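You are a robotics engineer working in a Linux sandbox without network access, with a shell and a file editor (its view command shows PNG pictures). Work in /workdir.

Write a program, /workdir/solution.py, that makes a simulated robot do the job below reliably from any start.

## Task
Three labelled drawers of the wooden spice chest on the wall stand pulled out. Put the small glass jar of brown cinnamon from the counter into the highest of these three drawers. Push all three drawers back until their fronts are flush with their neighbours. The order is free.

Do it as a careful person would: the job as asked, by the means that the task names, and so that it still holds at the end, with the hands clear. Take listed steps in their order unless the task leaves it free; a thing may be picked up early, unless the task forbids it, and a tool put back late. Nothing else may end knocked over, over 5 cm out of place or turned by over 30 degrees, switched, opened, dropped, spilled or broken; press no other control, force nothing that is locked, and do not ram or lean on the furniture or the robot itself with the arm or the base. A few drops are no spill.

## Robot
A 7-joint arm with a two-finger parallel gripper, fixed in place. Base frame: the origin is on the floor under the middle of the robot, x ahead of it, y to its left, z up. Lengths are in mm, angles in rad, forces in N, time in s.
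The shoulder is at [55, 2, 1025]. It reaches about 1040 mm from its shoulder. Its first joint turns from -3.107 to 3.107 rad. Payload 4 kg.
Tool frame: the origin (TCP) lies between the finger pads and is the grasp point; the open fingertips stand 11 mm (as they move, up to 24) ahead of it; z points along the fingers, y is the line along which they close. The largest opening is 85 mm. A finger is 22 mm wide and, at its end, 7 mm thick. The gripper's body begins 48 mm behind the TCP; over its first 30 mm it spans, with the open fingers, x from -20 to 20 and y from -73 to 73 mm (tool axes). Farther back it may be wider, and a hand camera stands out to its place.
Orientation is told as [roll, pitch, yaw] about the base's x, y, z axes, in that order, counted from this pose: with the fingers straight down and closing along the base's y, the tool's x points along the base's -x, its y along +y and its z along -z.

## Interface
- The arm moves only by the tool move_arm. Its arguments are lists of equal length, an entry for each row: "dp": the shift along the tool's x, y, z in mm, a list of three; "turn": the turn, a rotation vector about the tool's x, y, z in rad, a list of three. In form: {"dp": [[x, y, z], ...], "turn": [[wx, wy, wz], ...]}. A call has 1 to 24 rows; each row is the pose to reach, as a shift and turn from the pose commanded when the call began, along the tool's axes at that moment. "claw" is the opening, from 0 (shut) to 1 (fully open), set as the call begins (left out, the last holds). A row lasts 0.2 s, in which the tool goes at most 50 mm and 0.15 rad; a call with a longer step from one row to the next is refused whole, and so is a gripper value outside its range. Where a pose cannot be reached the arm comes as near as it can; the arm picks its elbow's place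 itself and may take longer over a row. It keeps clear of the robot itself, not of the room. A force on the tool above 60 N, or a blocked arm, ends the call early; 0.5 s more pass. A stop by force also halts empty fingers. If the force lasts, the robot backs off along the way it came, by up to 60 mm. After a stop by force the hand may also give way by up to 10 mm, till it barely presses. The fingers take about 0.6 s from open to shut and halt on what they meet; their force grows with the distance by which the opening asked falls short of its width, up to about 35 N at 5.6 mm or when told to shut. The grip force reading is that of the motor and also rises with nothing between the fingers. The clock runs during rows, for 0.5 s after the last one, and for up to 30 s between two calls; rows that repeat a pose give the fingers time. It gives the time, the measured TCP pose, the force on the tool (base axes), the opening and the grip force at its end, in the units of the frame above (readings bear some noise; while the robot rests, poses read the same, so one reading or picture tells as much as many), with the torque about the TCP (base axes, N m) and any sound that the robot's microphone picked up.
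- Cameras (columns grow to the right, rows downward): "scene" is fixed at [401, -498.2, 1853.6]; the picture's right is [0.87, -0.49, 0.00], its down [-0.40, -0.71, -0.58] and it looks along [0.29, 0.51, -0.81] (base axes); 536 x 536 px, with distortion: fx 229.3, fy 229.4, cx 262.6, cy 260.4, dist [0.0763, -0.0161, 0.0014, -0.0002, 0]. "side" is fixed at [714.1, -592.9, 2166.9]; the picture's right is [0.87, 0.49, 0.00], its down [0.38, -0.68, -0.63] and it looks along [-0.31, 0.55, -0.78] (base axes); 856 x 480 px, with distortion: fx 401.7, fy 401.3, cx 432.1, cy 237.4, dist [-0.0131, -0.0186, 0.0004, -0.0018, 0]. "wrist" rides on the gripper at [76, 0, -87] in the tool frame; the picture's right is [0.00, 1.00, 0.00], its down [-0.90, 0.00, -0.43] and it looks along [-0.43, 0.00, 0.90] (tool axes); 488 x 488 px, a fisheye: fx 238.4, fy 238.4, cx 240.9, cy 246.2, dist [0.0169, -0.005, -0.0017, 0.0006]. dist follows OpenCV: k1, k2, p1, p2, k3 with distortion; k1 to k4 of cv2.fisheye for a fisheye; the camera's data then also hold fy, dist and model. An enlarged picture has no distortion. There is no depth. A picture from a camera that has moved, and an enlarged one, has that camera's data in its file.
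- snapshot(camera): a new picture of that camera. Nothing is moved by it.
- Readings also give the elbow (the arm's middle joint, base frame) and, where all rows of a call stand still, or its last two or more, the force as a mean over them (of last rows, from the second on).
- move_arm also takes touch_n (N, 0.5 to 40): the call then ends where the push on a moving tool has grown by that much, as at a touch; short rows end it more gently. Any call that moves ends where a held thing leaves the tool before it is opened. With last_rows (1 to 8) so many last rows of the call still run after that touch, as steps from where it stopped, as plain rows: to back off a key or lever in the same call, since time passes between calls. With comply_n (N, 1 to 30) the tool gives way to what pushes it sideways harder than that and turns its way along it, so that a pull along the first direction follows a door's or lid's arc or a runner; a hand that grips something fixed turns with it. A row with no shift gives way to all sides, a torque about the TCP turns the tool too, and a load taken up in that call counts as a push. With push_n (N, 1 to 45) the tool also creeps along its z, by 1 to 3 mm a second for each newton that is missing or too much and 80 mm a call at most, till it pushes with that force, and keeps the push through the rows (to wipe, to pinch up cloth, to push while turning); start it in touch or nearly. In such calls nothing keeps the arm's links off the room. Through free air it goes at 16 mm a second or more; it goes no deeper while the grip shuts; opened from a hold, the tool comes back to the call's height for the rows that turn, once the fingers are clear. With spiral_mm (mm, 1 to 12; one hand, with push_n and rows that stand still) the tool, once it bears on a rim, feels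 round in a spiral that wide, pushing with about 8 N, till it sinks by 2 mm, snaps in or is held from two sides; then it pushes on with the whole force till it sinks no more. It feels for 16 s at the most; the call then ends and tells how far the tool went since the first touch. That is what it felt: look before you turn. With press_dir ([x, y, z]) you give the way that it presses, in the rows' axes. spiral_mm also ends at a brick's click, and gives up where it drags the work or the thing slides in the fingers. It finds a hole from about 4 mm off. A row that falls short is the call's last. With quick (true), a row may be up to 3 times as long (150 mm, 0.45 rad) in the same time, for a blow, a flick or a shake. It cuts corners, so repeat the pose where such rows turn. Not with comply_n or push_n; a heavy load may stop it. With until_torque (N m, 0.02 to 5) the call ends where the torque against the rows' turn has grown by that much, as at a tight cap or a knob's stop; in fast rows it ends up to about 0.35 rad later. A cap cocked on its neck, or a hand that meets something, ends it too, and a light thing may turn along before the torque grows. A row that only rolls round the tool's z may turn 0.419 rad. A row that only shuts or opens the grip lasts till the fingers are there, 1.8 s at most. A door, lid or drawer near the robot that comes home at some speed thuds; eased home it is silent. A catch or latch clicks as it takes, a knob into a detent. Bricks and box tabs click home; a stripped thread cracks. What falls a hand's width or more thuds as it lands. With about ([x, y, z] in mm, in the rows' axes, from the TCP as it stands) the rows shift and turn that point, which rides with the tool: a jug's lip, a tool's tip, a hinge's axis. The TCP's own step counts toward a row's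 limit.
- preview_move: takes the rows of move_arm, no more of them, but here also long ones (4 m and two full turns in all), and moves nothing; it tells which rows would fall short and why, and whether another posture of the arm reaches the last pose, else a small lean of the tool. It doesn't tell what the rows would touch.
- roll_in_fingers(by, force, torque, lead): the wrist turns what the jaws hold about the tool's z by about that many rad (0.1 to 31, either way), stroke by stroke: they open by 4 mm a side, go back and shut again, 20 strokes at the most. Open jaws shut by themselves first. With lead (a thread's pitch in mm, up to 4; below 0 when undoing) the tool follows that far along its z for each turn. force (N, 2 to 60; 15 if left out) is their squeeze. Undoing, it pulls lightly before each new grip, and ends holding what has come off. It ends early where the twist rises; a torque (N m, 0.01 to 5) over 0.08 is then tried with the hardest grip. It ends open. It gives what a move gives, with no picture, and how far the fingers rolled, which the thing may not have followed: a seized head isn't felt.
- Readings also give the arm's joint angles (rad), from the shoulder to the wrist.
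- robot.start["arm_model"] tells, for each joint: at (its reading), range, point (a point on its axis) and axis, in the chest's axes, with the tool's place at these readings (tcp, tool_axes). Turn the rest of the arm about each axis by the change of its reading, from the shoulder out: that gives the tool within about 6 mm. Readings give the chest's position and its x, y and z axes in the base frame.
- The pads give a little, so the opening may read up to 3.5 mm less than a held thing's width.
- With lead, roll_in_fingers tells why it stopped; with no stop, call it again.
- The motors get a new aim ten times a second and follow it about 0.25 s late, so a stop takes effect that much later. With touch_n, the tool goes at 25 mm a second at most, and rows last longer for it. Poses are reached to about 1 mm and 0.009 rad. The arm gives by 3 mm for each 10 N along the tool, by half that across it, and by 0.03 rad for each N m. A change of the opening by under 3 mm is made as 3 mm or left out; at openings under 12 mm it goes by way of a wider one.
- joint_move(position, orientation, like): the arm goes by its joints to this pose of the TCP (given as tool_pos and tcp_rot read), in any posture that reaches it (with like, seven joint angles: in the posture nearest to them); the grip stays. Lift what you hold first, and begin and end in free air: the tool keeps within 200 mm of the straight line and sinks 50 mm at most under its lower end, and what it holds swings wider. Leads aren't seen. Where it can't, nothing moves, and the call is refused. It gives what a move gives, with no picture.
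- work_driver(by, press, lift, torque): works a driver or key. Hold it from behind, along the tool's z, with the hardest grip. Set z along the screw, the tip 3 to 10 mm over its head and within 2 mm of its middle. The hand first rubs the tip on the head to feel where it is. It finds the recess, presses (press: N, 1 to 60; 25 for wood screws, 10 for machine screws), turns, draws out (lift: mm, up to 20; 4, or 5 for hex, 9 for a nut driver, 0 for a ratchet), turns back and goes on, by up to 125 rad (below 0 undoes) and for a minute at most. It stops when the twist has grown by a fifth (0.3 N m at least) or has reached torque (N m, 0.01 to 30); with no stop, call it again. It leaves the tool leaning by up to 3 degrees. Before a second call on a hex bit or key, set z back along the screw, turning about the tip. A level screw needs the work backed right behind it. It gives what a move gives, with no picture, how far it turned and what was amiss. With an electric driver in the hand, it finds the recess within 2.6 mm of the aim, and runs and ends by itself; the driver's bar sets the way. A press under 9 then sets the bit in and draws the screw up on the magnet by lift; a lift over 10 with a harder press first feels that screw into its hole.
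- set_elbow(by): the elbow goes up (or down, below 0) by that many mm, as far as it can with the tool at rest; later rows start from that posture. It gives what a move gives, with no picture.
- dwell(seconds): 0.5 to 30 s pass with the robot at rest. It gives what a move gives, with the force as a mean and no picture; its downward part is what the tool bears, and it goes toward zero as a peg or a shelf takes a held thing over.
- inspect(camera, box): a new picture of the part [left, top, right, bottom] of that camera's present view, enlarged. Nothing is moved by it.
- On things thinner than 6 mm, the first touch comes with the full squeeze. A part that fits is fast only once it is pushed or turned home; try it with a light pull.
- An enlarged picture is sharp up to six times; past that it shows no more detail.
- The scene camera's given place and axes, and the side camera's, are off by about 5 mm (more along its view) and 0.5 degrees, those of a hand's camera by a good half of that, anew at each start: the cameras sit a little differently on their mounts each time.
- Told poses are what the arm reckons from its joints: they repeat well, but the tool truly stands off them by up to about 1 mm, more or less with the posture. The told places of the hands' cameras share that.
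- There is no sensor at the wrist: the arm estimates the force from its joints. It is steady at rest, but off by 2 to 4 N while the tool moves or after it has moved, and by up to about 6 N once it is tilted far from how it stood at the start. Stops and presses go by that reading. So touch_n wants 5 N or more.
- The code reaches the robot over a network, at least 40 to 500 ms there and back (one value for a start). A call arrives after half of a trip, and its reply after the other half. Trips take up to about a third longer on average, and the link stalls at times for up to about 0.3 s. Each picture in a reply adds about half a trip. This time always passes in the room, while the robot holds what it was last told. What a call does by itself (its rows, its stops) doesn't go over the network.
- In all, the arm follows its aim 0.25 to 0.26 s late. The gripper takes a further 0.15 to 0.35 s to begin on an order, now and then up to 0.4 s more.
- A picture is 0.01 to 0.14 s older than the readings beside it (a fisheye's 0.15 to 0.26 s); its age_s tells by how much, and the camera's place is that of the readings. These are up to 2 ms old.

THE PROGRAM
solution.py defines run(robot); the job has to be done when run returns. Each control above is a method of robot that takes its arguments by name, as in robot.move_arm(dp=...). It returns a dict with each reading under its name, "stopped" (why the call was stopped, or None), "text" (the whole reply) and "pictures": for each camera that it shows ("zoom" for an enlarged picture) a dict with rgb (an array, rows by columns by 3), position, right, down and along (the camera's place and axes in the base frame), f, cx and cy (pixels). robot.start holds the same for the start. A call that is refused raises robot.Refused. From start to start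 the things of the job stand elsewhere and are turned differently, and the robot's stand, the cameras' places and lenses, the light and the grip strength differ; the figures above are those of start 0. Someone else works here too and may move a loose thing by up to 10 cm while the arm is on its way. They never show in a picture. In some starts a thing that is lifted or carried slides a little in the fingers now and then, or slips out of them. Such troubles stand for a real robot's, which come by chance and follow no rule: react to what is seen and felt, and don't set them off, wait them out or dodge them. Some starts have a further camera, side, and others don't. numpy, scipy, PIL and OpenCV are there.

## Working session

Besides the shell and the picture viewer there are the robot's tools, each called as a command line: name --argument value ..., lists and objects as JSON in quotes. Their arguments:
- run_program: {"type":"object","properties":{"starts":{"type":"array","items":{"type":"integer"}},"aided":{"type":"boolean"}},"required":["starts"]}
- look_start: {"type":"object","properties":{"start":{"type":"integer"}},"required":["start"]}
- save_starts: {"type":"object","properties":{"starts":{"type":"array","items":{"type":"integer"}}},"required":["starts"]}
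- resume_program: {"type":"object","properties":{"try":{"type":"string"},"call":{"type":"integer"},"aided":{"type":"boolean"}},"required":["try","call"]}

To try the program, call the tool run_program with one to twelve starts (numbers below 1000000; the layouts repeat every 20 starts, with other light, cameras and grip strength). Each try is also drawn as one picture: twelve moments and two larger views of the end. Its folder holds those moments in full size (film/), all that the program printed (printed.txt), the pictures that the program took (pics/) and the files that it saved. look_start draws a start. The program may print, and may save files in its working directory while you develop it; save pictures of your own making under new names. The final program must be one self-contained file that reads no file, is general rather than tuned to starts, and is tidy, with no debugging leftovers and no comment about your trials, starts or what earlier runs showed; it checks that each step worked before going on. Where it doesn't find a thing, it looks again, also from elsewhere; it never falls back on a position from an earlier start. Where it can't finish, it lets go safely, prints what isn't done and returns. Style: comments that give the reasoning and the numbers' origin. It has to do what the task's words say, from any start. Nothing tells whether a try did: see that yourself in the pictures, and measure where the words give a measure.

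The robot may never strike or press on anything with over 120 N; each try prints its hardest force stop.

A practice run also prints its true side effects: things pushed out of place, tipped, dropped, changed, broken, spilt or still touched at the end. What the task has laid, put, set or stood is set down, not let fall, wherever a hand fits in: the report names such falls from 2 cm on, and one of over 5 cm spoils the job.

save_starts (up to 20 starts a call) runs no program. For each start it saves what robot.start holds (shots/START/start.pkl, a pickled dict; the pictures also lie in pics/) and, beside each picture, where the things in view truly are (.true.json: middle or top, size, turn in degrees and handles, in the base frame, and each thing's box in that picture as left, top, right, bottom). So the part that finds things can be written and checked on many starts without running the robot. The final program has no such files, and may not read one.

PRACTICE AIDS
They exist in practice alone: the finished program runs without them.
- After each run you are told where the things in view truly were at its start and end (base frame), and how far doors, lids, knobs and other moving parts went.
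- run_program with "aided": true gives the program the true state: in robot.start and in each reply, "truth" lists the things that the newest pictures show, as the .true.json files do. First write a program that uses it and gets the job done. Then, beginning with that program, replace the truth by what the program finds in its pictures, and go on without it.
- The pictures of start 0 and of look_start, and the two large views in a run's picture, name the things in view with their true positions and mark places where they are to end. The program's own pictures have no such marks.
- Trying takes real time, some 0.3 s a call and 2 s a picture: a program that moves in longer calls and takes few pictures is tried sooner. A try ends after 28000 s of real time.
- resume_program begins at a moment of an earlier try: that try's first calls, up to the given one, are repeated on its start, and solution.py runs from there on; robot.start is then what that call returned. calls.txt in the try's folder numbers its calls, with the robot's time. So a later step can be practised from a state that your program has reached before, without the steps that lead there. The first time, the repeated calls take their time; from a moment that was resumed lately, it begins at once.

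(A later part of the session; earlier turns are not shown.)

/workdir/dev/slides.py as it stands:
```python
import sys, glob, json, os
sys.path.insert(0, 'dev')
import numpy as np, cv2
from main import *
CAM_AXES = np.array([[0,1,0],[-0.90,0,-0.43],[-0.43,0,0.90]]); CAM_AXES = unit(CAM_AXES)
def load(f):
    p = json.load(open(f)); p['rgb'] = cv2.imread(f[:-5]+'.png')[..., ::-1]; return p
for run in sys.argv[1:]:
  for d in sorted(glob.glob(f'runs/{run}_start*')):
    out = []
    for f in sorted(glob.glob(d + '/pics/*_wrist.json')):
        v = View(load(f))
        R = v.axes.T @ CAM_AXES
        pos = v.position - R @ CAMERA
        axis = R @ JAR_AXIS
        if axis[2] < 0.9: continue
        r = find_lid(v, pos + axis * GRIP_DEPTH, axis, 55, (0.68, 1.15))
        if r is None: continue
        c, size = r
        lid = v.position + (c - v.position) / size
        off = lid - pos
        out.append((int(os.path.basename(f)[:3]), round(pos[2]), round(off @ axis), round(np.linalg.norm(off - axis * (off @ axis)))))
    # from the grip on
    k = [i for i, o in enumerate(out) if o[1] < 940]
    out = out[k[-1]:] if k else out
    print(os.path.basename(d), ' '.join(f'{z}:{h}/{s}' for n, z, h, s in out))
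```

View /workdir/dev/a.png

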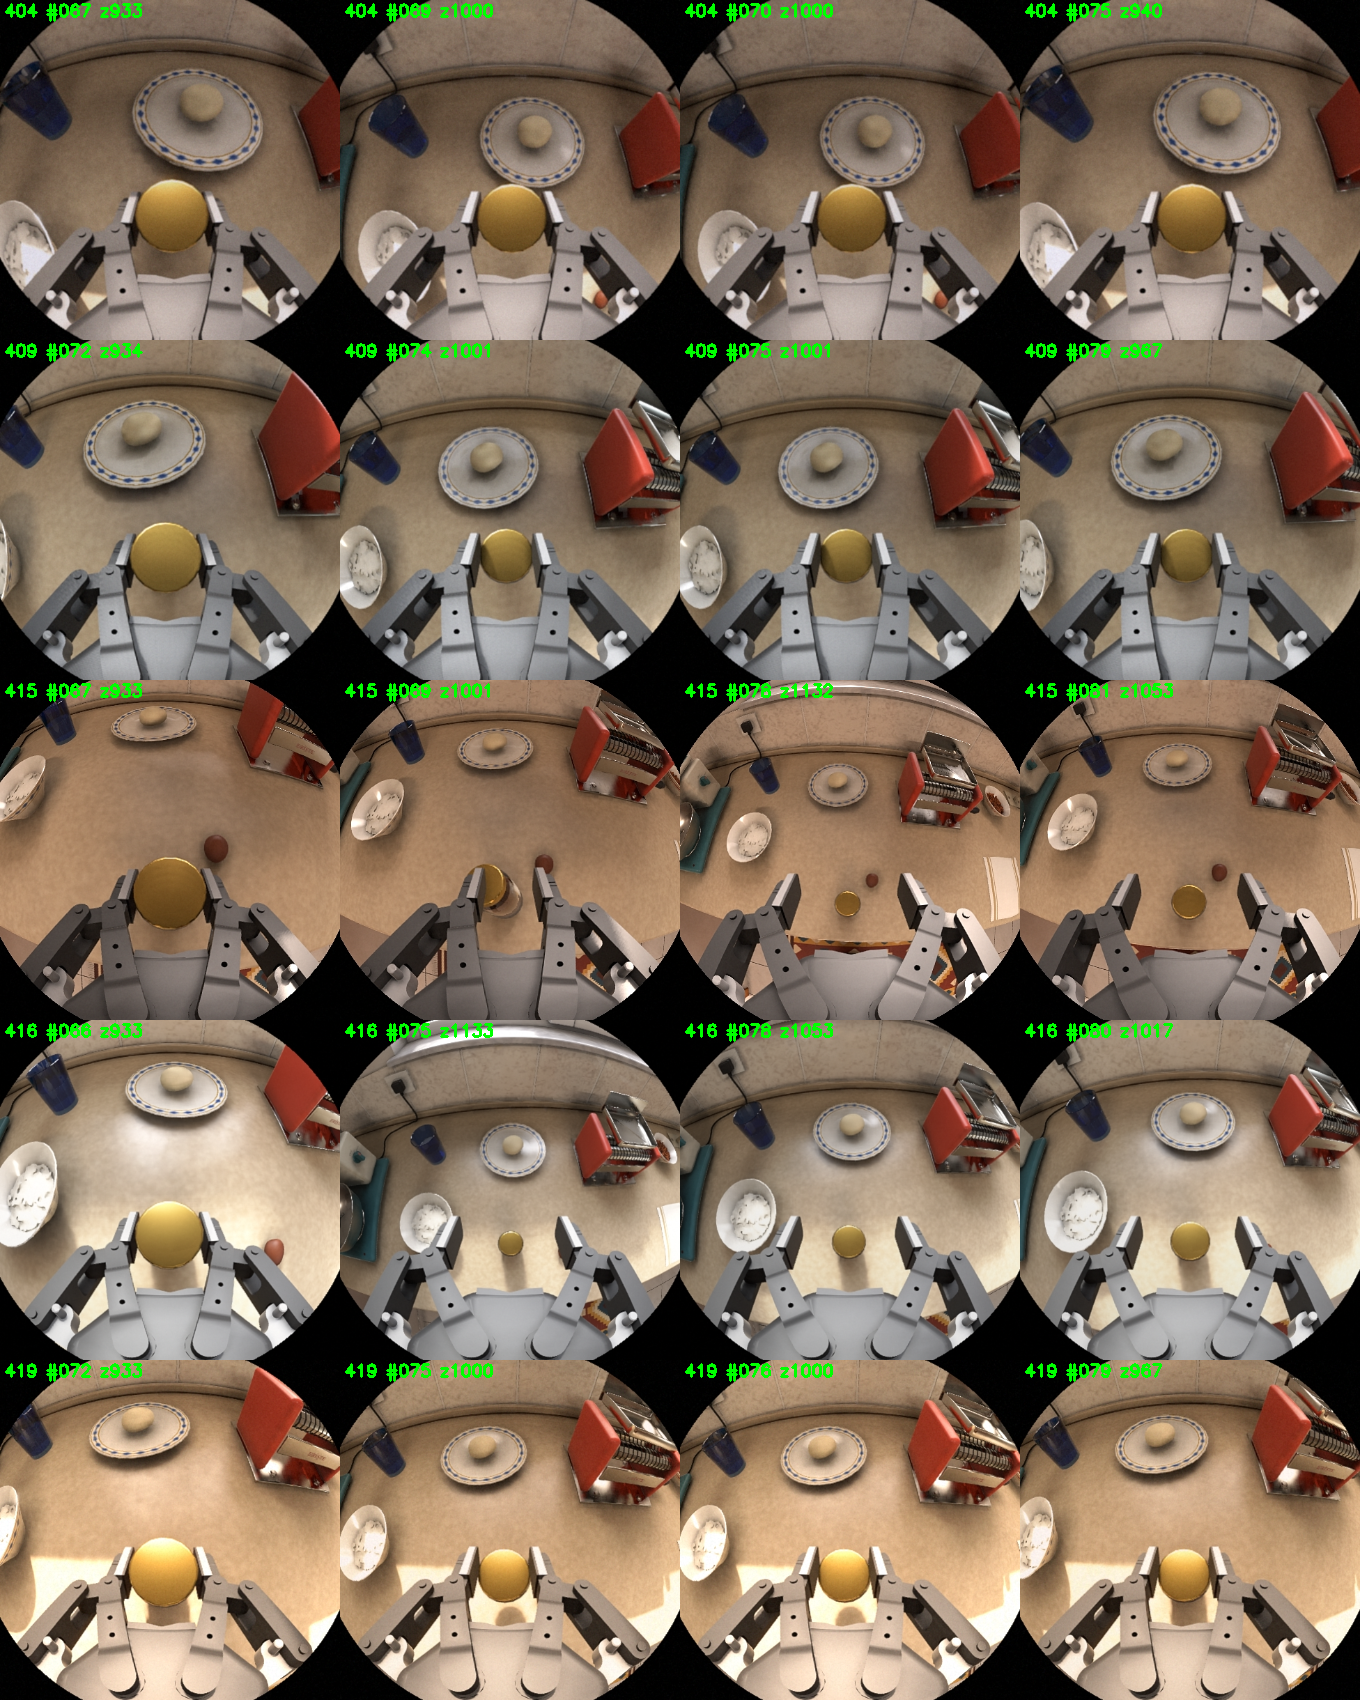

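```bash
cd /workdir && sed -n 68,80p runs/024_start416/calls.txt | tr '\n' '|'; echo; sed -n 68,80p runs/024_start415/calls.txt | tr '\n' '|'; echo; ls runs/02[34]_*/pics/000_side.png | wc -l
```

```text
68 102.5 s snapshot|69 104.4 s move_arm|70 104.6 s snapshot|71 105.6 s move_arm|72 107.5 s move_arm|73 107.7 s snapshot|74 109.6 s move_arm|75 109.8 s snapshot|76 111.7 s move_arm|77 111.9 s snapshot|78 113.8 s move_arm|79 113.9 s snapshot|80 117.8 s joint_move|
68 101.5 s snapshot|69 103.2 s move_arm|70 103.3 s snapshot|71 105.1 s move_arm|72 105.2 s snapshot|73 107.1 s move_arm|74 107.2 s snapshot|75 108.0 s move_arm|76 109.9 s move_arm|77 110.0 s snapshot|78 111.8 s move_arm|79 111.9 s snapshot|80 113.8 s move_arm|
20
```

run_program --starts '[7302,15544,28813,40266,53009,67415,81197,123456,250011,377707,600018,912341]' --aided false

```text
start 7302: the program ran to its end; ended at 183 s after 97 calls; force stops 0; side effects: none; picture: runs/025_start7302/film.png
truly, at the start (base frame, mm): cinnamon jar middle [483.0, -357.0, 909.0], turned 166.0 degrees; cinnamon drawer middle [308.0, 626.0, 1290.0], slid to 120.0 (shut 0.0, open 125.0); sugar drawer middle [549.0, 443.0, 1182.0], slid to 80.0 (shut 0.0, open 125.0); walnut drawer middle [428.0, 534.0, 1074.0], slid to 100.0 (shut 0.0, open 125.0); flour bowl middle [670.0, -175.0, 894.0], turned 135.0 degrees; chestnut middle [396.0, -339.0, 877.0], turned 135.0 degrees; dough mixer hook middle [870.0, 35.0, 970.0], turned to 0.0 degrees (shut 0.0, open 360.0); dough mixer head middle [923.0, -18.0, 1101.0], turned to -0.0 degrees (shut 0.0, open 55.0); mixer bowl middle [873.0, 32.0, 936.0], turned 135.0 degrees
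truly, at the end (base frame, mm): cinnamon jar middle [407.0, 726.0, 1305.0], turned -102.0 degrees; cinnamon drawer middle [393.0, 711.0, 1290.0], slid to -0.0 (shut 0.0, open 125.0); sugar drawer middle [605.0, 499.0, 1182.0], slid to -0.0 (shut 0.0, open 125.0); walnut drawer middle [499.0, 605.0, 1074.0], slid to -0.0 (shut 0.0, open 125.0); sage drawer middle [499.0, 605.0, 1182.0], slid to 0.0 (shut 0.0, open 125.0); aniseed drawer middle [499.0, 605.0, 1290.0], slid to 0.0 (shut 0.0, open 125.0); mahlab drawer middle [605.0, 499.0, 1290.0], slid to 0.0 (shut 0.0, open 125.0); bay leaf drawer middle [605.0, 499.0, 1074.0], slid to 0.0 (shut 0.0, open 125.0); sugar cube middle [611.0, 538.0, 1161.0], turned -25.0 degrees; walnut middle [513.0, 598.0, 1062.0], turned -43.0 degrees; walnut middle [474.0, 638.0, 1062.0], turned -58.0 degrees; linden drawer middle [393.0, 711.0, 1182.0], slid to 0.0 (shut 0.0, open 125.0); tea drawer middle [711.0, 393.0, 1182.0], slid to -0.0 (shut 0.0, open 125.0); soap drawer middle [711.0, 393.0, 1290.0], slid to 0.0 (shut 0.0, open 125.0); olive oil soap middle [717.0, 428.0, 1279.0], turned -45.0 degrees; garlic drawer middle [393.0, 711.0, 1074.0], slid to 0.0 (shut 0.0, open 125.0)
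truly, parts that move: cinnamon drawer slides from 0 (shut) to 125 (open) mm: 120 at the start, -0 to 120.1 on the way, -0 at the end; sugar drawer slides from 0 (shut) to 125 (open) mm: 80 at the start, -0 to 80 on the way, -0 at the end; walnut drawer slides from 0 (shut) to 125 (open) mm: 100 at the start, -0 to 100 on the way, -0 at the end; dough mixer hook turns from 0 (shut) to 360 (open) degrees: 0 at the start, 0 to 0 on the way, 0 at the end; dough mixer head turns from 0 (shut) to 55 (open) degrees: -0 at the start, -0 to -0 on the way, -0 at the end; linden drawer slides from 0 (shut) to 125 (open) mm: 0 at the start, 0 to 0 on the way, 0 at the end; sage drawer slides from 0 (shut) to 125 (open) mm: 0 at the start, 0 to 0 on the way, 0 at the end; garlic drawer slides from 0 (shut) to 125 (open) mm: 0 at the start, 0 to 0 on the way, 0 at the end
The jar stands in the highest drawer, and the three drawers are flush.

start 15544: the program ran to its end; ended at 159 s after 92 calls; force stops 0; side effects: none; picture: runs/025_start15544/film.png
truly, at the start (base frame, mm): cinnamon jar middle [32.0, -710.0, 909.0], turned 51.0 degrees; cinnamon drawer middle [511.0, 175.0, 1290.0], slid to 120.0 (shut 0.0, open 125.0); sugar drawer middle [551.0, -125.0, 1182.0], slid to 80.0 (shut 0.0, open 125.0); walnut drawer middle [531.0, 25.0, 1074.0], slid to 100.0 (shut 0.0, open 125.0); walnut middle [536.0, 10.0, 1062.0], turned -88.0 degrees; sugar cube middle [554.0, -103.0, 1161.0], turned -84.0 degrees; sugar cube middle [583.0, -102.0, 1161.0], turned -70.0 degrees; walnut middle [588.0, 11.0, 1062.0], turned -107.0 degrees; sage drawer middle [631.0, 25.0, 1182.0], slid to 0.0 (shut 0.0, open 125.0); bay leaf drawer middle [631.0, -125.0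, 1074.0], slid to 0.0 (shut 0.0, open 125.0); aniseed drawer middle [631.0, 25.0, 1290.0], slid to 0.0 (shut 0.0, open 125.0); mahlab drawer middle [631.0, -125.0, 1290.0], slid to 0.0 (shut 0.0, open 125.0); linden drawer middle [631.0, 175.0, 1182.0], slid to 0.0 (shut 0.0, open 125.0); garlic drawer middle [631.0, 175.0, 1074.0], slid to 0.0 (shut 0.0, open 125.0); tea drawer middle [631.0, -275.0, 1182.0], slid to -0.0 (shut 0.0, open 125.0); clove drawer middle [631.0, -275.0, 1074.0], slid to 0.0 (shut 0.0, open 125.0)
truly, at the end (base frame, mm): cinnamon jar middle [652.0, 175.0, 1305.0], turned 149.0 degrees; cinnamon drawer middle [631.0, 175.0, 1290.0], slid to -0.0 (shut 0.0, open 125.0); sugar drawer middle [631.0, -125.0, 1182.0], slid to -0.0 (shut 0.0, open 125.0); walnut drawer middle [631.0, 25.0, 1074.0], slid to -0.0 (shut 0.0, open 125.0); aniseed drawer middle [631.0, 25.0, 1290.0], slid to 0.0 (shut 0.0, open 125.0); mahlab drawer middle [631.0, -125.0, 1290.0], slid to 0.0 (shut 0.0, open 125.0); sage drawer middle [631.0, 25.0, 1182.0], slid to 0.0 (shut 0.0, open 125.0); sugar cube middle [634.0, -103.0, 1161.0], turned -84.0 degrees; soap drawer middle [631.0, -275.0, 1290.0], slid to 0.0 (shut 0.0, open 125.0); sugar cube middle [663.0, -102.0, 1161.0], turned -70.0 degrees
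truly, parts that move: cinnamon drawer slides from 0 (shut) to 125 (open) mm: 120 at the start, -0 to 120 on the way, -0 at the end; sugar drawer slides from 0 (shut) to 125 (open) mm: 80 at the start, -0 to 80 on the way, -0 at the end; walnut drawer slides from 0 (shut) to 125 (open) mm: 100 at the start, -0 to 100 on the way, -0 at the end; sage drawer slides from 0 (shut) to 125 (open) mm: 0 at the start, 0 to 0 on the way, 0 at the end; bay leaf drawer slides from 0 (shut) to 125 (open) mm: 0 at the start, 0 to 0 on the way, 0 at the end; aniseed drawer slides from 0 (shut) to 125 (open) mm: 0 at the start, 0 to 0 on the way, 0 at the end; mahlab drawer slides from 0 (shut) to 125 (open) mm: 0 at the start, 0 to 0 on the way, 0 at the end; linden drawer slides from 0 (shut) to 125 (open) mm: 0 at the start, 0 to 0 on the way, 0 at the end
The jar stands in the highest drawer, and the three drawers are flush.

start 28813: the program ran to its end; ended at 134 s after 82 calls; force stops 0; side effects: none; picture: runs/025_start28813/film.png
truly, at the start (base frame, mm): cinnamon jar middle [462.0, -565.0, 909.0], turned 78.0 degrees; cinnamon drawer middle [711.0, 75.0, 1290.0], slid to 120.0 (shut 0.0, open 125.0); sugar drawer middle [751.0, -225.0, 1182.0], slid to 80.0 (shut 0.0, open 125.0); walnut drawer middle [731.0, -75.0, 1074.0], slid to 100.0 (shut 0.0, open 125.0); walnut middle [736.0, -90.0, 1062.0], turned -88.0 degrees; walnut middle [737.0, -34.0, 1062.0], turned -103.0 degrees; sugar cube middle [756.0, -172.0, 1161.0], turned -102.0 degrees; sugar cube middle [754.0, -203.0, 1161.0], turned -84.0 degrees; walnut middle [788.0, -89.0, 1062.0], turned -107.0 degrees; walnut middle [787.0, -38.0, 1062.0], turned -99.0 degrees; sugar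 cube middle [786.0, -174.0, 1161.0], turned -73.0 degrees; sugar cube middle [783.0, -202.0, 1161.0], turned -70.0 degrees; sage drawer middle [831.0, -75.0, 1182.0], slid to 0.0 (shut 0.0, open 125.0); bay leaf drawer middle [831.0, -225.0, 1074.0], slid to 0.0 (shut 0.0, open 125.0); aniseed drawer middle [831.0, -75.0, 1290.0], slid to 0.0 (shut 0.0, open 125.0); linden drawer middle [831.0, 75.0, 1182.0], slid to 0.0 (shut 0.0, open 125.0)
truly, at the end (base frame, mm): cinnamon jar middle [853.0, 72.0, 1305.0], turned 133.0 degrees; cinnamon drawer middle [831.0, 75.0, 1290.0], slid to -0.0 (shut 0.0, open 125.0); sugar drawer middle [831.0, -225.0, 1182.0], slid to -0.0 (shut 0.0, open 125.0); walnut drawer middle [831.0, -75.0, 1074.0], slid to -0.0 (shut 0.0, open 125.0); mahlab drawer middle [831.0, -225.0, 1290.0], slid to 0.0 (shut 0.0, open 125.0); aniseed drawer middle [831.0, -75.0, 1290.0], slid to 0.0 (shut 0.0, open 125.0); sage drawer middle [831.0, -75.0, 1182.0], slid to 0.0 (shut 0.0, open 125.0); sugar cube middle [836.0, -172.0, 1161.0], turned -102.0 degrees; sugar cube middle [834.0, -203.0, 1161.0], turned -84.0 degrees; bay leaf drawer middle [831.0, -225.0, 1074.0], slid to 0.0 (shut 0.0, open 125.0); sugar cube middle [863.0, -202.0, 1161.0], turned -70.0 degrees; sugar cube middle [866.0, -174.0, 1161.0], turned -73.0 degrees
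truly, parts that move: cinnamon drawer slides from 0 (shut) to 125 (open) mm: 120 at the start, -0 to 120 on the way, -0 at the end; sugar drawer slides from 0 (shut) to 125 (open) mm: 80 at the start, -0 to 80 on the way, -0 at the end; walnut drawer slides from 0 (shut) to 125 (open) mm: 100 at the start, -0 to 100 on the way, -0 at the end; sage drawer slides from 0 (shut) to 125 (open) mm: 0 at the start, 0 to 0 on the way, 0 at the end; bay leaf drawer slides from 0 (shut) to 125 (open) mm: 0 at the start, 0 to 0 on the way, 0 at the end; aniseed drawer slides from 0 (shut) to 125 (open) mm: 0 at the start, 0 to 0 on the way, 0 at the end; linden drawer slides from 0 (shut) to 125 (open) mm: 0 at the start, 0 to 0 on the way, 0 at the end; garlic drawer slides from 0 (shut) to 125 (open) mm: 0 at the start, 0 to 0 on the way, 0 at the end
The jar stands in the highest drawer, and the three drawers are flush.

start 40266: the program ran to its end; ended at 157 s after 103 calls; force stops 0; side effects: none; picture: runs/025_start40266/film.png
truly, at the start (base frame, mm): cinnamon jar middle [617.0, -436.0, 909.0], turned -56.0 degrees; cinnamon drawer middle [450.0, 485.0, 1290.0], slid to 120.0 (shut 0.0, open 125.0); sugar drawer middle [690.0, 301.0, 1182.0], slid to 80.0 (shut 0.0, open 125.0); walnut drawer middle [570.0, 393.0, 1074.0], slid to 100.0 (shut 0.0, open 125.0)
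truly, at the end (base frame, mm): cinnamon jar middle [550.0, 585.0, 1305.0], turned 11.0 degrees; cinnamon drawer middle [534.0, 570.0, 1290.0], slid to -0.0 (shut 0.0, open 125.0); sugar drawer middle [747.0, 358.0, 1182.0], slid to -0.0 (shut 0.0, open 125.0); walnut drawer middle [641.0, 464.0, 1074.0], slid to -0.0 (shut 0.0, open 125.0); aniseed drawer middle [641.0, 464.0, 1290.0], slid to 0.0 (shut 0.0, open 125.0); mahlab drawer middle [747.0, 358.0, 1290.0], slid to 0.0 (shut 0.0, open 125.0); sage drawer middle [641.0, 464.0, 1182.0], slid to 0.0 (shut 0.0, open 125.0); soap drawer middle [853.0, 252.0, 1290.0], slid to 0.0 (shut 0.0, open 125.0); sugar cube middle [753.0, 396.0, 1161.0], turned -25.0 degrees
truly, parts that move: cinnamon drawer slides from 0 (shut) to 125 (open) mm: 120 at the start, -0 to 120 on the way, -0 at the end; sugar drawer slides from 0 (shut) to 125 (open) mm: 80 at the start, -0 to 80 on the way, -0 at the end; walnut drawer slides from 0 (shut) to 125 (open) mm: 100 at the start, -0 to 100 on the way, -0 at the end; sage drawer slides from 0 (shut) to 125 (open) mm: 0 at the start, 0 to 0 on the way, 0 at the end; aniseed drawer slides from 0 (shut) to 125 (open) mm: 0 at the start, 0 to 0 on the way, 0 at the end; linden drawer slides from 0 (shut) to 125 (open) mm: 0 at the start, 0 to 0 on the way, 0 at the end; garlic drawer slides from 0 (shut) to 125 (open) mm: 0 at the start, 0 to 0 on the way, 0 at the end; mahlab drawer slides from 0 (shut) to 125 (open) mm: 0 at the start, 0 to 0 on the way, 0 at the end
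The jar stands in the highest drawer, and the three drawers are flush.

start 53009: the program ran to its end; ended at 176 s after 113 calls; force stops 0; side effects: none; picture: runs/025_start53009/film.png
truly, at the start (base frame, mm): cinnamon jar middle [54.0, -680.0, 909.0], turned 162.0 degrees; cinnamon drawer middle [611.0, 175.0, 1290.0], slid to 120.0 (shut 0.0, open 125.0); sugar drawer middle [651.0, -125.0, 1182.0], slid to 80.0 (shut 0.0, open 125.0); walnut drawer middle [631.0, 25.0, 1074.0], slid to 100.0 (shut 0.0, open 125.0); walnut middle [688.0, 11.0, 1062.0], turned -107.0 degrees; sage drawer middle [731.0, 25.0, 1182.0], slid to 0.0 (shut 0.0, open 125.0); bay leaf drawer middle [731.0, -125.0, 1074.0], slid to 0.0 (shut 0.0, open 125.0); aniseed drawer middle [731.0, 25.0, 1290.0], slid to 0.0 (shut 0.0, open 125.0); mahlab drawer middle [731.0, -125.0, 1290.0], slid to 0.0 (shut 0.0, open 125.0); linden drawer middle [731.0, 175.0, 1182.0], slid to 0.0 (shut 0.0, open 125.0); garlic drawer middle [731.0, 175.0, 1074.0], slid to 0.0 (shut 0.0, open 125.0); tea drawer middle [731.0, -275.0, 1182.0], slid to -0.0 (shut 0.0, open 125.0); clove drawer middle [731.0, -275.0, 1074.0], slid to 0.0 (shut 0.0, open 125.0)
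truly, at the end (base frame, mm): cinnamon jar middle [751.0, 174.0, 1305.0], turned -110.0 degrees; cinnamon drawer middle [731.0, 175.0, 1290.0], slid to -0.0 (shut 0.0, open 125.0); sugar drawer middle [731.0, -125.0, 1182.0], slid to -0.0 (shut 0.0, open 125.0); walnut drawer middle [731.0, 25.0, 1074.0], slid to -0.0 (shut 0.0, open 125.0); mahlab drawer middle [731.0, -125.0, 1290.0], slid to 0.0 (shut 0.0, open 125.0); aniseed drawer middle [731.0, 25.0, 1290.0], slid to 0.0 (shut 0.0, open 125.0); sage drawer middle [731.0, 25.0, 1182.0], slid to 0.0 (shut 0.0, open 125.0); bay leaf drawer middle [731.0, -125.0, 1074.0], slid to 0.0 (shut 0.0, open 125.0); soap drawer middle [731.0, -275.0, 1290.0], slid to 0.0 (shut 0.0, open 125.0); tea drawer middle [731.0, -275.0, 1182.0], slid to -0.0 (shut 0.0, open 125.0); linden drawer middle [731.0, 175.0, 1182.0], slid to 0.0 (shut 0.0, open 125.0)
truly, parts that move: cinnamon drawer slides from 0 (shut) to 125 (open) mm: 120 at the start, -0 to 120 on the way, -0 at the end; sugar drawer slides from 0 (shut) to 125 (open) mm: 80 at the start, -0 to 80 on the way, -0 at the end; walnut drawer slides from 0 (shut) to 125 (open) mm: 100 at the start, -0 to 100 on the way, -0 at the end; sage drawer slides from 0 (shut) to 125 (open) mm: 0 at the start, 0 to 0 on the way, 0 at the end; bay leaf drawer slides from 0 (shut) to 125 (open) mm: 0 at the start, 0 to 0 on the way, 0 at the end; aniseed drawer slides from 0 (shut) to 125 (open) mm: 0 at the start, 0 to 0 on the way, 0 at the end; mahlab drawer slides from 0 (shut) to 125 (open) mm: 0 at the start, 0 to 0 on the way, 0 at the end; linden drawer slides from 0 (shut) to 125 (open) mm: 0 at the start, 0 to 0 on the way, 0 at the end
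The jar stands in the highest drawer, and the three drawers are flush.

start 67415: the program ran to its end; ended at 180 s after 112 calls; force stops 0; side effects: none; picture: runs/025_start67415/film.png
truly, at the start (base frame, mm): cinnamon jar middle [91.0, -563.0, 909.0], turned -7.0 degrees; cinnamon drawer middle [661.0, 125.0, 1290.0], slid to 120.0 (shut 0.0, open 125.0); sugar drawer middle [701.0, -175.0, 1182.0], slid to 80.0 (shut 0.0, open 125.0); walnut drawer middle [681.0, -25.0, 1074.0], slid to 100.0 (shut 0.0, open 125.0); walnut middle [686.0, -40.0, 1062.0], turned -88.0 degrees; walnut middle [687.0, 16.0, 1062.0], turned -103.0 degrees; sugar cube middle [704.0, -153.0, 1161.0], turned -84.0 degrees; walnut middle [738.0, -39.0, 1062.0], turned -107.0 degrees; walnut middle [737.0, 12.0, 1062.0], turned -99.0 degrees; sugar cube middle [733.0, -152.0, 1161.0], turned -70.0 degrees; sage drawer middle [781.0, -25.0, 1182.0], slid to 0.0 (shut 0.0, open 125.0); bay leaf drawer middle [781.0, -175.0, 1074.0], slid to 0.0 (shut 0.0, open 125.0); aniseed drawer middle [781.0, -25.0, 1290.0], slid to 0.0 (shut 0.0, open 125.0); linden drawer middle [781.0, 125.0, 1182.0], slid to 0.0 (shut 0.0, open 125.0); garlic drawer middle [781.0, 125.0, 1074.0], slid to 0.0 (shut 0.0, open 125.0)
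truly, at the end (base frame, mm): cinnamon jar middle [798.0, 124.0, 1305.0], turned 74.0 degrees; cinnamon drawer middle [781.0, 125.0, 1290.0], slid to -0.0 (shut 0.0, open 125.0); sugar drawer middle [781.0, -175.0, 1182.0], slid to -0.0 (shut 0.0, open 125.0); walnut drawer middle [781.0, -25.0, 1074.0], slid to -0.0 (shut 0.0, open 125.0); mahlab drawer middle [781.0, -175.0, 1290.0], slid to 0.0 (shut 0.0, open 125.0); aniseed drawer middle [781.0, -25.0, 1290.0], slid to 0.0 (shut 0.0, open 125.0); sage drawer middle [781.0, -25.0, 1182.0], slid to 0.0 (shut 0.0, open 125.0); sugar cube middle [784.0, -153.0, 1161.0], turned -84.0 degrees; sugar cube middle [813.0, -152.0, 1161.0], turned -70.0 degrees; bay leaf drawer middle [781.0, -175.0, 1074.0], slid to 0.0 (shut 0.0, open 125.0); soap drawer middle [781.0, -325.0, 1290.0], slid to 0.0 (shut 0.0, open 125.0); walnut middle [786.0, -40.0, 1062.0], turned -88.0 degrees; tea drawer middle [781.0, -325.0, 1182.0], slid to -0.0 (shut 0.0, open 125.0); linden drawer middle [781.0, 125.0, 1182.0], slid to 0.0 (shut 0.0, open 125.0); olive oil soap middle [810.0, -304.0, 1279.0], turned -90.0 degrees; walnut middle [787.0, 16.0, 1062.0], turned -103.0 degrees
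truly, parts that move: cinnamon drawer slides from 0 (shut) to 125 (open) mm: 120 at the start, -0 to 120 on the way, -0 at the end; sugar drawer slides from 0 (shut) to 125 (open) mm: 80 at the start, -0 to 80 on the way, -0 at the end; walnut drawer slides from 0 (shut) to 125 (open) mm: 100 at the start, -0 to 100 on the way, -0 at the end; sage drawer slides from 0 (shut) to 125 (open) mm: 0 at the start, 0 to 0 on the way, 0 at the end; bay leaf drawer slides from 0 (shut) to 125 (open) mm: 0 at the start, 0 to 0 on the way, 0 at the end; aniseed drawer slides from 0 (shut) to 125 (open) mm: 0 at the start, 0 to 0 on the way, 0 at the end; linden drawer slides from 0 (shut) to 125 (open) mm: 0 at the start, 0 to 0 on the way, 0 at the end; garlic drawer slides from 0 (shut) to 125 (open) mm: 0 at the start, 0 to 0 on the way, 0 at the end
The jar stands in the highest drawer, and the three drawers are flush.

start 81197: the program ran to its end; ended at 148 s after 91 calls; force stops 0; side effects: none; picture: runs/025_start81197/film.png
truly, at the start (base frame, mm): cinnamon jar middle [68.0, -648.0, 909.0], turned 112.0 degrees; cinnamon drawer middle [661.0, 25.0, 1290.0], slid to 120.0 (shut 0.0, open 125.0); sugar drawer middle [701.0, -275.0, 1182.0], slid to 80.0 (shut 0.0, open 125.0); walnut drawer middle [681.0, -125.0, 1074.0], slid to 100.0 (shut 0.0, open 125.0); walnut middle [687.0, -84.0, 1062.0], turned -103.0 degrees; linden drawer middle [781.0, 25.0, 1182.0], slid to 0.0 (shut 0.0, open 125.0); garlic drawer middle [781.0, 25.0, 1074.0], slid to 0.0 (shut 0.0, open 125.0); walnut middle [686.0, -140.0, 1062.0], turned -88.0 degrees; walnut middle [737.0, -88.0, 1062.0], turned -99.0 degrees; walnut middle [738.0, -139.0, 1062.0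], turned -107.0 degrees; sage drawer middle [781.0, -125.0, 1182.0], slid to 0.0 (shut 0.0, open 125.0); aniseed drawer middle [781.0, -125.0, 1290.0], slid to 0.0 (shut 0.0, open 125.0); sugar cube middle [736.0, -224.0, 1161.0], turned -73.0 degrees; sugar cube middle [733.0, -252.0, 1161.0], turned -70.0 degrees
truly, at the end (base frame, mm): cinnamon jar middle [801.0, 24.0, 1305.0], turned -159.0 degrees; cinnamon drawer middle [781.0, 25.0, 1290.0], slid to -0.0 (shut 0.0, open 125.0); sugar drawer middle [781.0, -275.0, 1182.0], slid to -0.0 (shut 0.0, open 125.0); walnut drawer middle [781.0, -125.0, 1074.0], slid to -0.0 (shut 0.0, open 125.0); mahlab drawer middle [781.0, -275.0, 1290.0], slid to 0.0 (shut 0.0, open 125.0); bay leaf drawer middle [781.0, -275.0, 1074.0], slid to 0.0 (shut 0.0, open 125.0); tea drawer middle [781.0, -425.0, 1182.0], slid to -0.0 (shut 0.0, open 125.0); sage drawer middle [781.0, -125.0, 1182.0], slid to 0.0 (shut 0.0, open 125.0); sugar cube middle [813.0, -252.0, 1161.0], turned -70.0 degrees; soap drawer middle [781.0, -425.0, 1290.0], slid to 0.0 (shut 0.0, open 125.0); sugar cube middle [816.0, -224.0, 1161.0], turned -73.0 degrees; clove drawer middle [781.0, -425.0, 1074.0], slid to 0.0 (shut 0.0, open 125.0); aniseed drawer middle [781.0, -125.0, 1290.0], slid to 0.0 (shut 0.0, open 125.0); walnut middle [786.0, -140.0, 1062.0], turned -88.0 degrees
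truly, parts that move: cinnamon drawer slides from 0 (shut) to 125 (open) mm: 120 at the start, -0 to 120 on the way, -0 at the end; sugar drawer slides from 0 (shut) to 125 (open) mm: 80 at the start, -0 to 80 on the way, -0 at the end; walnut drawer slides from 0 (shut) to 125 (open) mm: 100 at the start, -0 to 100 on the way, -0 at the end; linden drawer slides from 0 (shut) to 125 (open) mm: 0 at the start, 0 to 0 on the way, 0 at the end; garlic drawer slides from 0 (shut) to 125 (open) mm: 0 at the start, 0 to 0 on the way, 0 at the end; sage drawer slides from 0 (shut) to 125 (open) mm: 0 at the start, 0 to 0 on the way, 0 at the end; aniseed drawer slides from 0 (shut) to 125 (open) mm: 0 at the start, 0 to 0 on the way, 0 at the end; bay leaf drawer slides from 0 (shut) to 125 (open) mm: 0 at the start, 0 to 0 on the way, 0 at the end
The jar stands in the highest drawer, and the three drawers are flush.

start 123456: the program ran to its end; ended at 150 s after 95 calls; force stops 0; side effects: none; picture: runs/025_start123456/film.png
truly, at the start (base frame, mm): cinnamon jar middle [17.0, -700.0, 909.0], turned -69.0 degrees; cinnamon drawer middle [511.0, 75.0, 1290.0], slid to 120.0 (shut 0.0, open 125.0); sugar drawer middle [551.0, -225.0, 1182.0], slid to 80.0 (shut 0.0, open 125.0); walnut drawer middle [531.0, -75.0, 1074.0], slid to 100.0 (shut 0.0, open 125.0); linden drawer middle [631.0, 75.0, 1182.0], slid to 0.0 (shut 0.0, open 125.0); garlic drawer middle [631.0, 75.0, 1074.0], slid to 0.0 (shut 0.0, open 125.0); walnut middle [537.0, -34.0, 1062.0], turned -103.0 degrees; walnut middle [587.0, -38.0, 1062.0], turned -99.0 degrees; walnut middle [536.0, -90.0, 1062.0], turned -88.0 degrees; walnut middle [588.0, -89.0, 1062.0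], turned -107.0 degrees; sage drawer middle [631.0, -75.0, 1182.0], slid to 0.0 (shut 0.0, open 125.0)
truly, at the end (base frame, mm): cinnamon jar middle [651.0, 74.0, 1305.0], turned 16.0 degrees; cinnamon drawer middle [631.0, 75.0, 1290.0], slid to -0.0 (shut 0.0, open 125.0); sugar drawer middle [631.0, -225.0, 1182.0], slid to -0.0 (shut 0.0, open 125.0); walnut drawer middle [631.0, -75.0, 1074.0], slid to -0.0 (shut 0.0, open 125.0); aniseed drawer middle [631.0, -75.0, 1290.0], slid to 0.0 (shut 0.0, open 125.0); mahlab drawer middle [631.0, -225.0, 1290.0], slid to 0.0 (shut 0.0, open 125.0); sage drawer middle [631.0, -75.0, 1182.0], slid to 0.0 (shut 0.0, open 125.0); sugar cube middle [636.0, -172.0, 1161.0], turned -102.0 degrees; sugar cube middle [634.0, -203.0, 1161.0], turned -84.0 degrees; soap drawer middle [631.0, -375.0, 1290.0], slid to 0.0 (shut 0.0, open 125.0); sugar cube middle [663.0, -202.0, 1161.0], turned -70.0 degrees; sugar cube middle [666.0, -174.0, 1161.0], turned -73.0 degrees
truly, parts that move: cinnamon drawer slides from 0 (shut) to 125 (open) mm: 120 at the start, -0 to 120 on the way, -0 at the end; sugar drawer slides from 0 (shut) to 125 (open) mm: 80 at the start, -0 to 80 on the way, -0 at the end; walnut drawer slides from 0 (shut) to 125 (open) mm: 100 at the start, -0 to 100 on the way, -0 at the end; linden drawer slides from 0 (shut) to 125 (open) mm: 0 at the start, 0 to 0 on the way, 0 at the end; garlic drawer slides from 0 (shut) to 125 (open) mm: 0 at the start, 0 to 0 on the way, 0 at the end; sage drawer slides from 0 (shut) to 125 (open) mm: 0 at the start, 0 to 0 on the way, 0 at the end; aniseed drawer slides from 0 (shut) to 125 (open) mm: 0 at the start, 0 to 0 on the way, 0 at the end; mahlab drawer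 slides from 0 (shut) to 125 (open) mm: 0 at the start, 0 to 0 on the way, 0 at the end
The jar stands in the highest drawer, and the three drawers are flush.

start 250011: the program ran to its end; ended at 148 s after 86 calls; force stops 0; side effects: none; picture: runs/025_start250011/film.png
truly, at the start (base frame, mm): cinnamon jar middle [26.0, -469.0, 909.0], turned 126.0 degrees; cinnamon drawer middle [711.0, 175.0, 1290.0], slid to 120.0 (shut 0.0, open 125.0); sugar drawer middle [751.0, -125.0, 1182.0], slid to 80.0 (shut 0.0, open 125.0); walnut drawer middle [731.0, 25.0, 1074.0], slid to 100.0 (shut 0.0, open 125.0); walnut middle [736.0, 10.0, 1062.0], turned -88.0 degrees; walnut middle [737.0, 66.0, 1062.0], turned -103.0 degrees; walnut middle [787.0, 62.0, 1062.0], turned -99.0 degrees
truly, at the end (base frame, mm): cinnamon jar middle [852.0, 173.0, 1305.0], turned -74.0 degrees; cinnamon drawer middle [831.0, 175.0, 1290.0], slid to -0.0 (shut 0.0, open 125.0); sugar drawer middle [831.0, -125.0, 1182.0], slid to -0.0 (shut 0.0, open 125.0); walnut drawer middle [831.0, 25.0, 1074.0], slid to -0.0 (shut 0.0, open 125.0); mahlab drawer middle [831.0, -125.0, 1290.0], slid to 0.0 (shut 0.0, open 125.0); aniseed drawer middle [831.0, 25.0, 1290.0], slid to 0.0 (shut 0.0, open 125.0); sage drawer middle [831.0, 25.0, 1182.0], slid to 0.0 (shut 0.0, open 125.0); soap drawer middle [831.0, -275.0, 1290.0], slid to 0.0 (shut 0.0, open 125.0)
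truly, parts that move: cinnamon drawer slides from 0 (shut) to 125 (open) mm: 120 at the start, -0 to 120 on the way, -0 at the end; sugar drawer slides from 0 (shut) to 125 (open) mm: 80 at the start, -0 to 80 on the way, -0 at the end; walnut drawer slides from 0 (shut) to 125 (open) mm: 100 at the start, -0 to 100 on the way, -0 at the end; linden drawer slides from 0 (shut) to 125 (open) mm: 0 at the start, 0 to 0 on the way, 0 at the end; garlic drawer slides from 0 (shut) to 125 (open) mm: 0 at the start, 0 to 0 on the way, 0 at the end; sage drawer slides from 0 (shut) to 125 (open) mm: 0 at the start, 0 to 0 on the way, 0 at the end; aniseed drawer slides from 0 (shut) to 125 (open) mm: 0 at the start, 0 to 0 on the way, 0 at the end; mahlab drawer slides from 0 (shut) to 125 (open) mm: 0 at the start, 0 to 0 on the way, 0 at the end
The jar stands in the highest drawer, and the three drawers are flush.

start 377707: the program ran to its end; ended at 158 s after 91 calls; force stops 0; side effects: none; picture: runs/025_start377707/film.png
truly, at the start (base frame, mm): cinnamon jar middle [704.0, -104.0, 909.0], turned 139.0 degrees; cinnamon drawer middle [450.0, 556.0, 1290.0], slid to 120.0 (shut 0.0, open 125.0); sugar drawer middle [690.0, 372.0, 1182.0], slid to 80.0 (shut 0.0, open 125.0); walnut drawer middle [570.0, 464.0, 1074.0], slid to 100.0 (shut 0.0, open 125.0)
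truly, at the end (base frame, mm): cinnamon jar middle [549.0, 655.0, 1305.0], turned -166.0 degrees; cinnamon drawer middle [534.0, 641.0, 1290.0], slid to -0.0 (shut 0.0, open 125.0); sugar drawer middle [747.0, 428.0, 1182.0], slid to -0.0 (shut 0.0, open 125.0); walnut drawer middle [641.0, 534.0, 1074.0], slid to -0.0 (shut 0.0, open 125.0); mahlab drawer middle [747.0, 428.0, 1290.0], slid to 0.0 (shut 0.0, open 125.0); aniseed drawer middle [641.0, 534.0, 1290.0], slid to 0.0 (shut 0.0, open 125.0); sage drawer middle [641.0, 534.0, 1182.0], slid to 0.0 (shut 0.0, open 125.0); sugar cube middle [713.0, 470.0, 1161.0], turned -57.0 degrees; sugar cube middle [734.0, 446.0, 1161.0], turned -39.0 degrees; bay leaf drawer middle [747.0, 428.0, 1074.0], slid to 0.0 (shut 0.0, open 125.0); sugar cube middle [753.0, 467.0, 1161.0], turned -25.0 degrees; sugar cube middle [735.0, 489.0, 1161.0], turned -28.0 degrees
truly, parts that move: cinnamon drawer slides from 0 (shut) to 125 (open) mm: 120 at the start, -0 to 120 on the way, -0 at the end; sugar drawer slides from 0 (shut) to 125 (open) mm: 80 at the start, -0 to 80 on the way, -0 at the end; walnut drawer slides from 0 (shut) to 125 (open) mm: 100 at the start, -0 to 100 on the way, -0 at the end; mahlab drawer slides from 0 (shut) to 125 (open) mm: 0 at the start, 0 to 0 on the way, 0 at the end; sage drawer slides from 0 (shut) to 125 (open) mm: 0 at the start, 0 to 0 on the way, 0 at the end; aniseed drawer slides from 0 (shut) to 125 (open) mm: 0 at the start, 0 to 0 on the way, 0 at the end; linden drawer slides from 0 (shut) to 125 (open) mm: 0 at the start, 0 to 0 on the way, 0 at the end; soap drawer slides from 0 (shut) to 125 (open) mm: 0 at the start, 0 to 0 on the way, 0 at the end
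The jar stands in the highest drawer, and the three drawers are flush.

start 600018: the program ran to its end; ended at 165 s after 86 calls; force stops 0; side effects: none; picture: runs/025_start600018/film.png
truly, at the start (base frame, mm): cinnamon jar middle [182.0, -621.0, 909.0], turned -147.0 degrees; cinnamon drawer middle [511.0, 75.0, 1290.0], slid to 120.0 (shut 0.0, open 125.0); sugar drawer middle [551.0, -225.0, 1182.0], slid to 80.0 (shut 0.0, open 125.0); walnut drawer middle [531.0, -75.0, 1074.0], slid to 100.0 (shut 0.0, open 125.0); linden drawer middle [631.0, 75.0, 1182.0], slid to 0.0 (shut 0.0, open 125.0); garlic drawer middle [631.0, 75.0, 1074.0], slid to 0.0 (shut 0.0, open 125.0); walnut middle [537.0, -34.0, 1062.0], turned -103.0 degrees; walnut middle [587.0, -38.0, 1062.0], turned -99.0 degrees; walnut middle [536.0, -90.0, 1062.0], turned -88.0 degrees; walnut middle [588.0, -89.0, 1062.0], turned -107.0 degrees; sage drawer middle [631.0, -75.0, 1182.0], slid to 0.0 (shut 0.0, open 125.0)
truly, at the end (base frame, mm): cinnamon jar middle [651.0, 78.0, 1305.0], turned -69.0 degrees; cinnamon drawer middle [631.0, 75.0, 1290.0], slid to -0.0 (shut 0.0, open 125.0); sugar drawer middle [631.0, -225.0, 1182.0], slid to -0.0 (shut 0.0, open 125.0); walnut drawer middle [631.0, -75.0, 1074.0], slid to -0.0 (shut 0.0, open 125.0); aniseed drawer middle [631.0, -75.0, 1290.0], slid to 0.0 (shut 0.0, open 125.0); mahlab drawer middle [631.0, -225.0, 1290.0], slid to 0.0 (shut 0.0, open 125.0); sage drawer middle [631.0, -75.0, 1182.0], slid to 0.0 (shut 0.0, open 125.0); sugar cube middle [636.0, -172.0, 1161.0], turned -102.0 degrees; sugar cube middle [634.0, -203.0, 1161.0], turned -84.0 degrees; soap drawer middle [631.0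, -375.0, 1290.0], slid to 0.0 (shut 0.0, open 125.0); sugar cube middle [663.0, -202.0, 1161.0], turned -70.0 degrees; sugar cube middle [666.0, -174.0, 1161.0], turned -73.0 degrees
truly, parts that move: cinnamon drawer slides from 0 (shut) to 125 (open) mm: 120 at the start, -0 to 120 on the way, -0 at the end; sugar drawer slides from 0 (shut) to 125 (open) mm: 80 at the start, -0 to 80 on the way, -0 at the end; walnut drawer slides from 0 (shut) to 125 (open) mm: 100 at the start, -0 to 100 on the way, -0 at the end; linden drawer slides from 0 (shut) to 125 (open) mm: 0 at the start, 0 to 0 on the way, 0 at the end; garlic drawer slides from 0 (shut) to 125 (open) mm: 0 at the start, 0 to 0 on the way, 0 at the end; sage drawer slides from 0 (shut) to 125 (open) mm: 0 at the start, 0 to 0 on the way, 0 at the end; aniseed drawer slides from 0 (shut) to 125 (open) mm: 0 at the start, 0 to 0 on the way, 0 at the end; mahlab drawer slides from 0 (shut) to 125 (open) mm: 0 at the start, 0 to 0 on the way, 0 at the end
The jar stands in the highest drawer, and the three drawers are flush.

start 912341: the program ran to its end; ended at 142 s after 88 calls; force stops 0; side effects: none; picture: runs/025_start912341/film.png
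truly, at the start (base frame, mm): cinnamon jar middle [-14.0, -518.0, 909.0], turned -110.0 degrees; cinnamon drawer middle [411.0, 175.0, 1290.0], slid to 120.0 (shut 0.0, open 125.0); sugar drawer middle [451.0, -125.0, 1182.0], slid to 80.0 (shut 0.0, open 125.0); walnut drawer middle [431.0, 25.0, 1074.0], slid to 100.0 (shut 0.0, open 125.0); sugar cube middle [454.0, -103.0, 1161.0], turned -84.0 degrees; sugar cube middle [456.0, -72.0, 1161.0], turned -102.0 degrees; sugar cube middle [483.0, -102.0, 1161.0], turned -70.0 degrees; sugar cube middle [486.0, -74.0, 1161.0], turned -73.0 degrees; bay leaf drawer middle [531.0, -125.0, 1074.0], slid to 0.0 (shut 0.0, open 125.0); walnut middle [436.0, 10.0, 1062.0], turned -88.0 degrees; tea drawer middle [531.0, -275.0, 1182.0], slid to -0.0 (shut 0.0, open 125.0); clove drawer middle [531.0, -275.0, 1074.0], slid to 0.0 (shut 0.0, open 125.0); walnut middle [488.0, 11.0, 1062.0], turned -107.0 degrees; mahlab drawer middle [531.0, -125.0, 1290.0], slid to 0.0 (shut 0.0, open 125.0); walnut middle [437.0, 66.0, 1062.0], turned -103.0 degrees; soap drawer middle [531.0, -275.0, 1290.0], slid to 0.0 (shut 0.0, open 125.0)
truly, at the end (base frame, mm): cinnamon jar middle [554.0, 171.0, 1305.0], turned -43.0 degrees; cinnamon drawer middle [531.0, 175.0, 1290.0], slid to -0.0 (shut 0.0, open 125.0); sugar drawer middle [531.0, -125.0, 1182.0], slid to -0.0 (shut 0.0, open 125.0); walnut drawer middle [531.0, 25.0, 1074.0], slid to -0.0 (shut 0.0, open 125.0); mahlab drawer middle [531.0, -125.0, 1290.0], slid to 0.0 (shut 0.0, open 125.0); aniseed drawer middle [531.0, 25.0, 1290.0], slid to 0.0 (shut 0.0, open 125.0); sage drawer middle [531.0, 25.0, 1182.0], slid to 0.0 (shut 0.0, open 125.0); sugar cube middle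 [536.0, -72.0, 1161.0], turned -102.0 degrees; sugar cube middle [534.0, -103.0, 1161.0], turned -84.0 degrees; sugar cube middle [563.0, -102.0, 1161.0], turned -70.0 degrees; sugar cube middle [566.0, -74.0, 1161.0], turned -73.0 degrees; bay leaf drawer middle [531.0, -125.0, 1074.0], slid to 0.0 (shut 0.0, open 125.0); soap drawer middle [531.0, -275.0, 1290.0], slid to 0.0 (shut 0.0, open 125.0); walnut middle [536.0, 10.0, 1062.0], turned -88.0 degrees; tea drawer middle [531.0, -275.0, 1182.0], slid to -0.0 (shut 0.0, open 125.0); linden drawer middle [531.0, 175.0, 1182.0], slid to 0.0 (shut 0.0, open 125.0)
truly, parts that move: cinnamon drawer slides from 0 (shut) to 125 (open) mm: 120 at the start, -0 to 120 on the way, -0 at the end; sugar drawer slides from 0 (shut) to 125 (open) mm: 80 at the start, -0 to 80 on the way, -0 at the end; walnut drawer slides from 0 (shut) to 125 (open) mm: 100 at the start, -0 to 100 on the way, -0 at the end; bay leaf drawer slides from 0 (shut) to 125 (open) mm: 0 at the start, 0 to 0 on the way, 0 at the end; tea drawer slides from 0 (shut) to 125 (open) mm: -0 at the start, -0 to -0 on the way, -0 at the end; clove drawer slides from 0 (shut) to 125 (open) mm: 0 at the start, 0 to 0 on the way, 0 at the end; mahlab drawer slides from 0 (shut) to 125 (open) mm: 0 at the start, 0 to 0 on the way, 0 at the end; soap drawer slides from 0 (shut) to 125 (open) mm: 0 at the start, 0 to 0 on the way, 0 at the end
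The jar stands in the highest drawer, and the three drawers are flush.
```

```bash
cd /workdir && cmp solution.py dev/good4.py && echo same; python dev/slides.py 025; python - <<'E'
import glob, re
for d in sorted(glob.glob('runs/025_*'))+glob.glob('runs/024_start416')+glob.glob('runs/024_start415'):
    L=[l.split() for l in open(d+'/calls.txt') if l.strip()]
    c=''.join({'move_arm':'m','joint_move':'j','snapshot':'S','dwell':'d'}[l[3]] for l in L)
    t=[0]+[float(l[1]) for l in L]
    k=c.find('SmSmSmSmSmmS')+10
    print(d[9:], re.sub('j+','j',c[k-18:]), '' if c[k:k+8]=='mSmSmSmS' else [f'{c[i]}{t[i+1]-t[i]:.1f}' for i in range(k,k+9)])
E
ls runs/02[345]_*/pics/000_side.png | wc -l
```

```text
same
025_start123456 933:24/4 1000:24/4 1067:24/4 1133:24/4 1448:27/4 1352:27/4 1328:26/4
025_start15544 932:20/2 1000:19/2 1067:19/2 1134:18/2 1448:20/2 1350:20/2 1328:21/2
025_start250011 933:21/2 1000:21/2 1066:21/2 1133:20/2 1449:21/1 1351:22/1 1330:22/1
025_start28813 934:23/4 1000:23/4 1067:23/4 1134:22/4 1448:23/3 1351:25/3 1329:25/3 1392:17/39
025_start377707 933:15/1 999:15/2 1067:16/2 1133:15/2 1449:17/0 1352:18/1 1329:18/1 1393:15/40
025_start40266 933:24/4 1000:24/4 1067:24/4 1134:24/4 1448:26/4 1351:27/4 1330:28/4
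025_start53009 932:20/3 1000:19/3 1067:19/3 1134:19/3 1448:21/2 1350:22/2 1329:23/2
025_start600018 932:22/2 999:22/2 1067:22/2 1133:22/2 1447:23/2 1350:25/2 1329:26/2
025_start67415 933:22/2 1000:22/2 1067:23/3 1134:25/4 1447:25/5 1351:26/7 1330:26/6 1330:26/6 1330:26/6
025_start7302 934:14/3 1000:14/3 1066:14/3 1134:13/3 1446:15/3 1352:16/3 1330:17/3
025_start81197 932:15/1 999:15/1 1066:14/0 1133:13/0 1448:16/1 1350:17/1 1329:17/1
025_start912341 933:19/5 1000:18/5 1067:18/5 1134:19/5 1450:20/4 1352:21/4 1330:21/4
start123456 mmjSjSmmSmSmSmSmSmmSmSmSmSjSmmSmmSmmSmjSmmmmmSjS 
start15544 jSjSmmSmSmSmSmSmmSmSmSmSjSmmSmmSmmSmjSmmmmmSjS 
start250011 jSjSmmSmSmSmSmSmmSmSmSmSjSmmSmmSmmSmjSmmmmmSjS 
start28813 jSjSmmSmSmSmSmSmmSmSmSmSjSmmSmmSmmSmjSmmmmmSjS 
start377707 jSjSmmSmSmSmSmSmmSmSmSmSjSmmSmmSmmSmjSmmmmmSjS 
start40266 mmjSjSmmSmSmSmSmSmmSmSmSmSjSmmSmmSmmSmjSmmmmmSjS 
start53009 mjSjSmmSmSmSmSmSmmSmSSmmSmmmjSmmSmSmSmSmSmmSmSmSmSjSmmSmmSmmSmjSmmmmmSjS ['m1.9', 'S0.2', 'm1.9', 'S0.1', 'S0.2', 'm1.9', 'm2.8', 'S0.1', 'm1.3']
start600018 mjSjSmmSmSmSmSmSmmSmSmSmSjSmmSmmSmmSmjSmmmmmSjS 
start67415 SjSjSmmSmSmSmSmSmmSmSmSmSjSmmSmmSmSmSmmSmjSmmmmmSjS 
start7302 jSjSmmSmSmSmSmSmmSmSmSmSjSmmmSmmSmmSmjSmmmmmSjS 
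start81197 jSjSmmSmSmSmSmSmmSmSmSmSjSmmSmmSmmSmjSmmmmmSjS 
start912341 jSjSmmSmSmSmSmSmmSmSmSmSjSmmSmmSmmSmjmjSmmmmmSjS 
start416 jSjSmmSmSmSmSmSmmSmmmjSmmSmSmSmSmSmmSmSmSmSjSmmSmmSmmSmmjSmmmmmSjS ['m2.0', 'S0.1', 'm1.9', 'm1.1', 'm1.6', 'j1.8', 'j1.3', 'j1.1', 'S0.2']
start415 jSjSmmSmSmSmSmSmmSmSdmmjSmmSmSmSmSmSmmSmSmSmSjSmmSmSmmSmjSmmmmmSjS ['m1.7', 'S0.1', 'm1.8', 'S0.1', 'd1.1', 'm1.0', 'm1.6', 'j2.0', 'j1.6']
32
```

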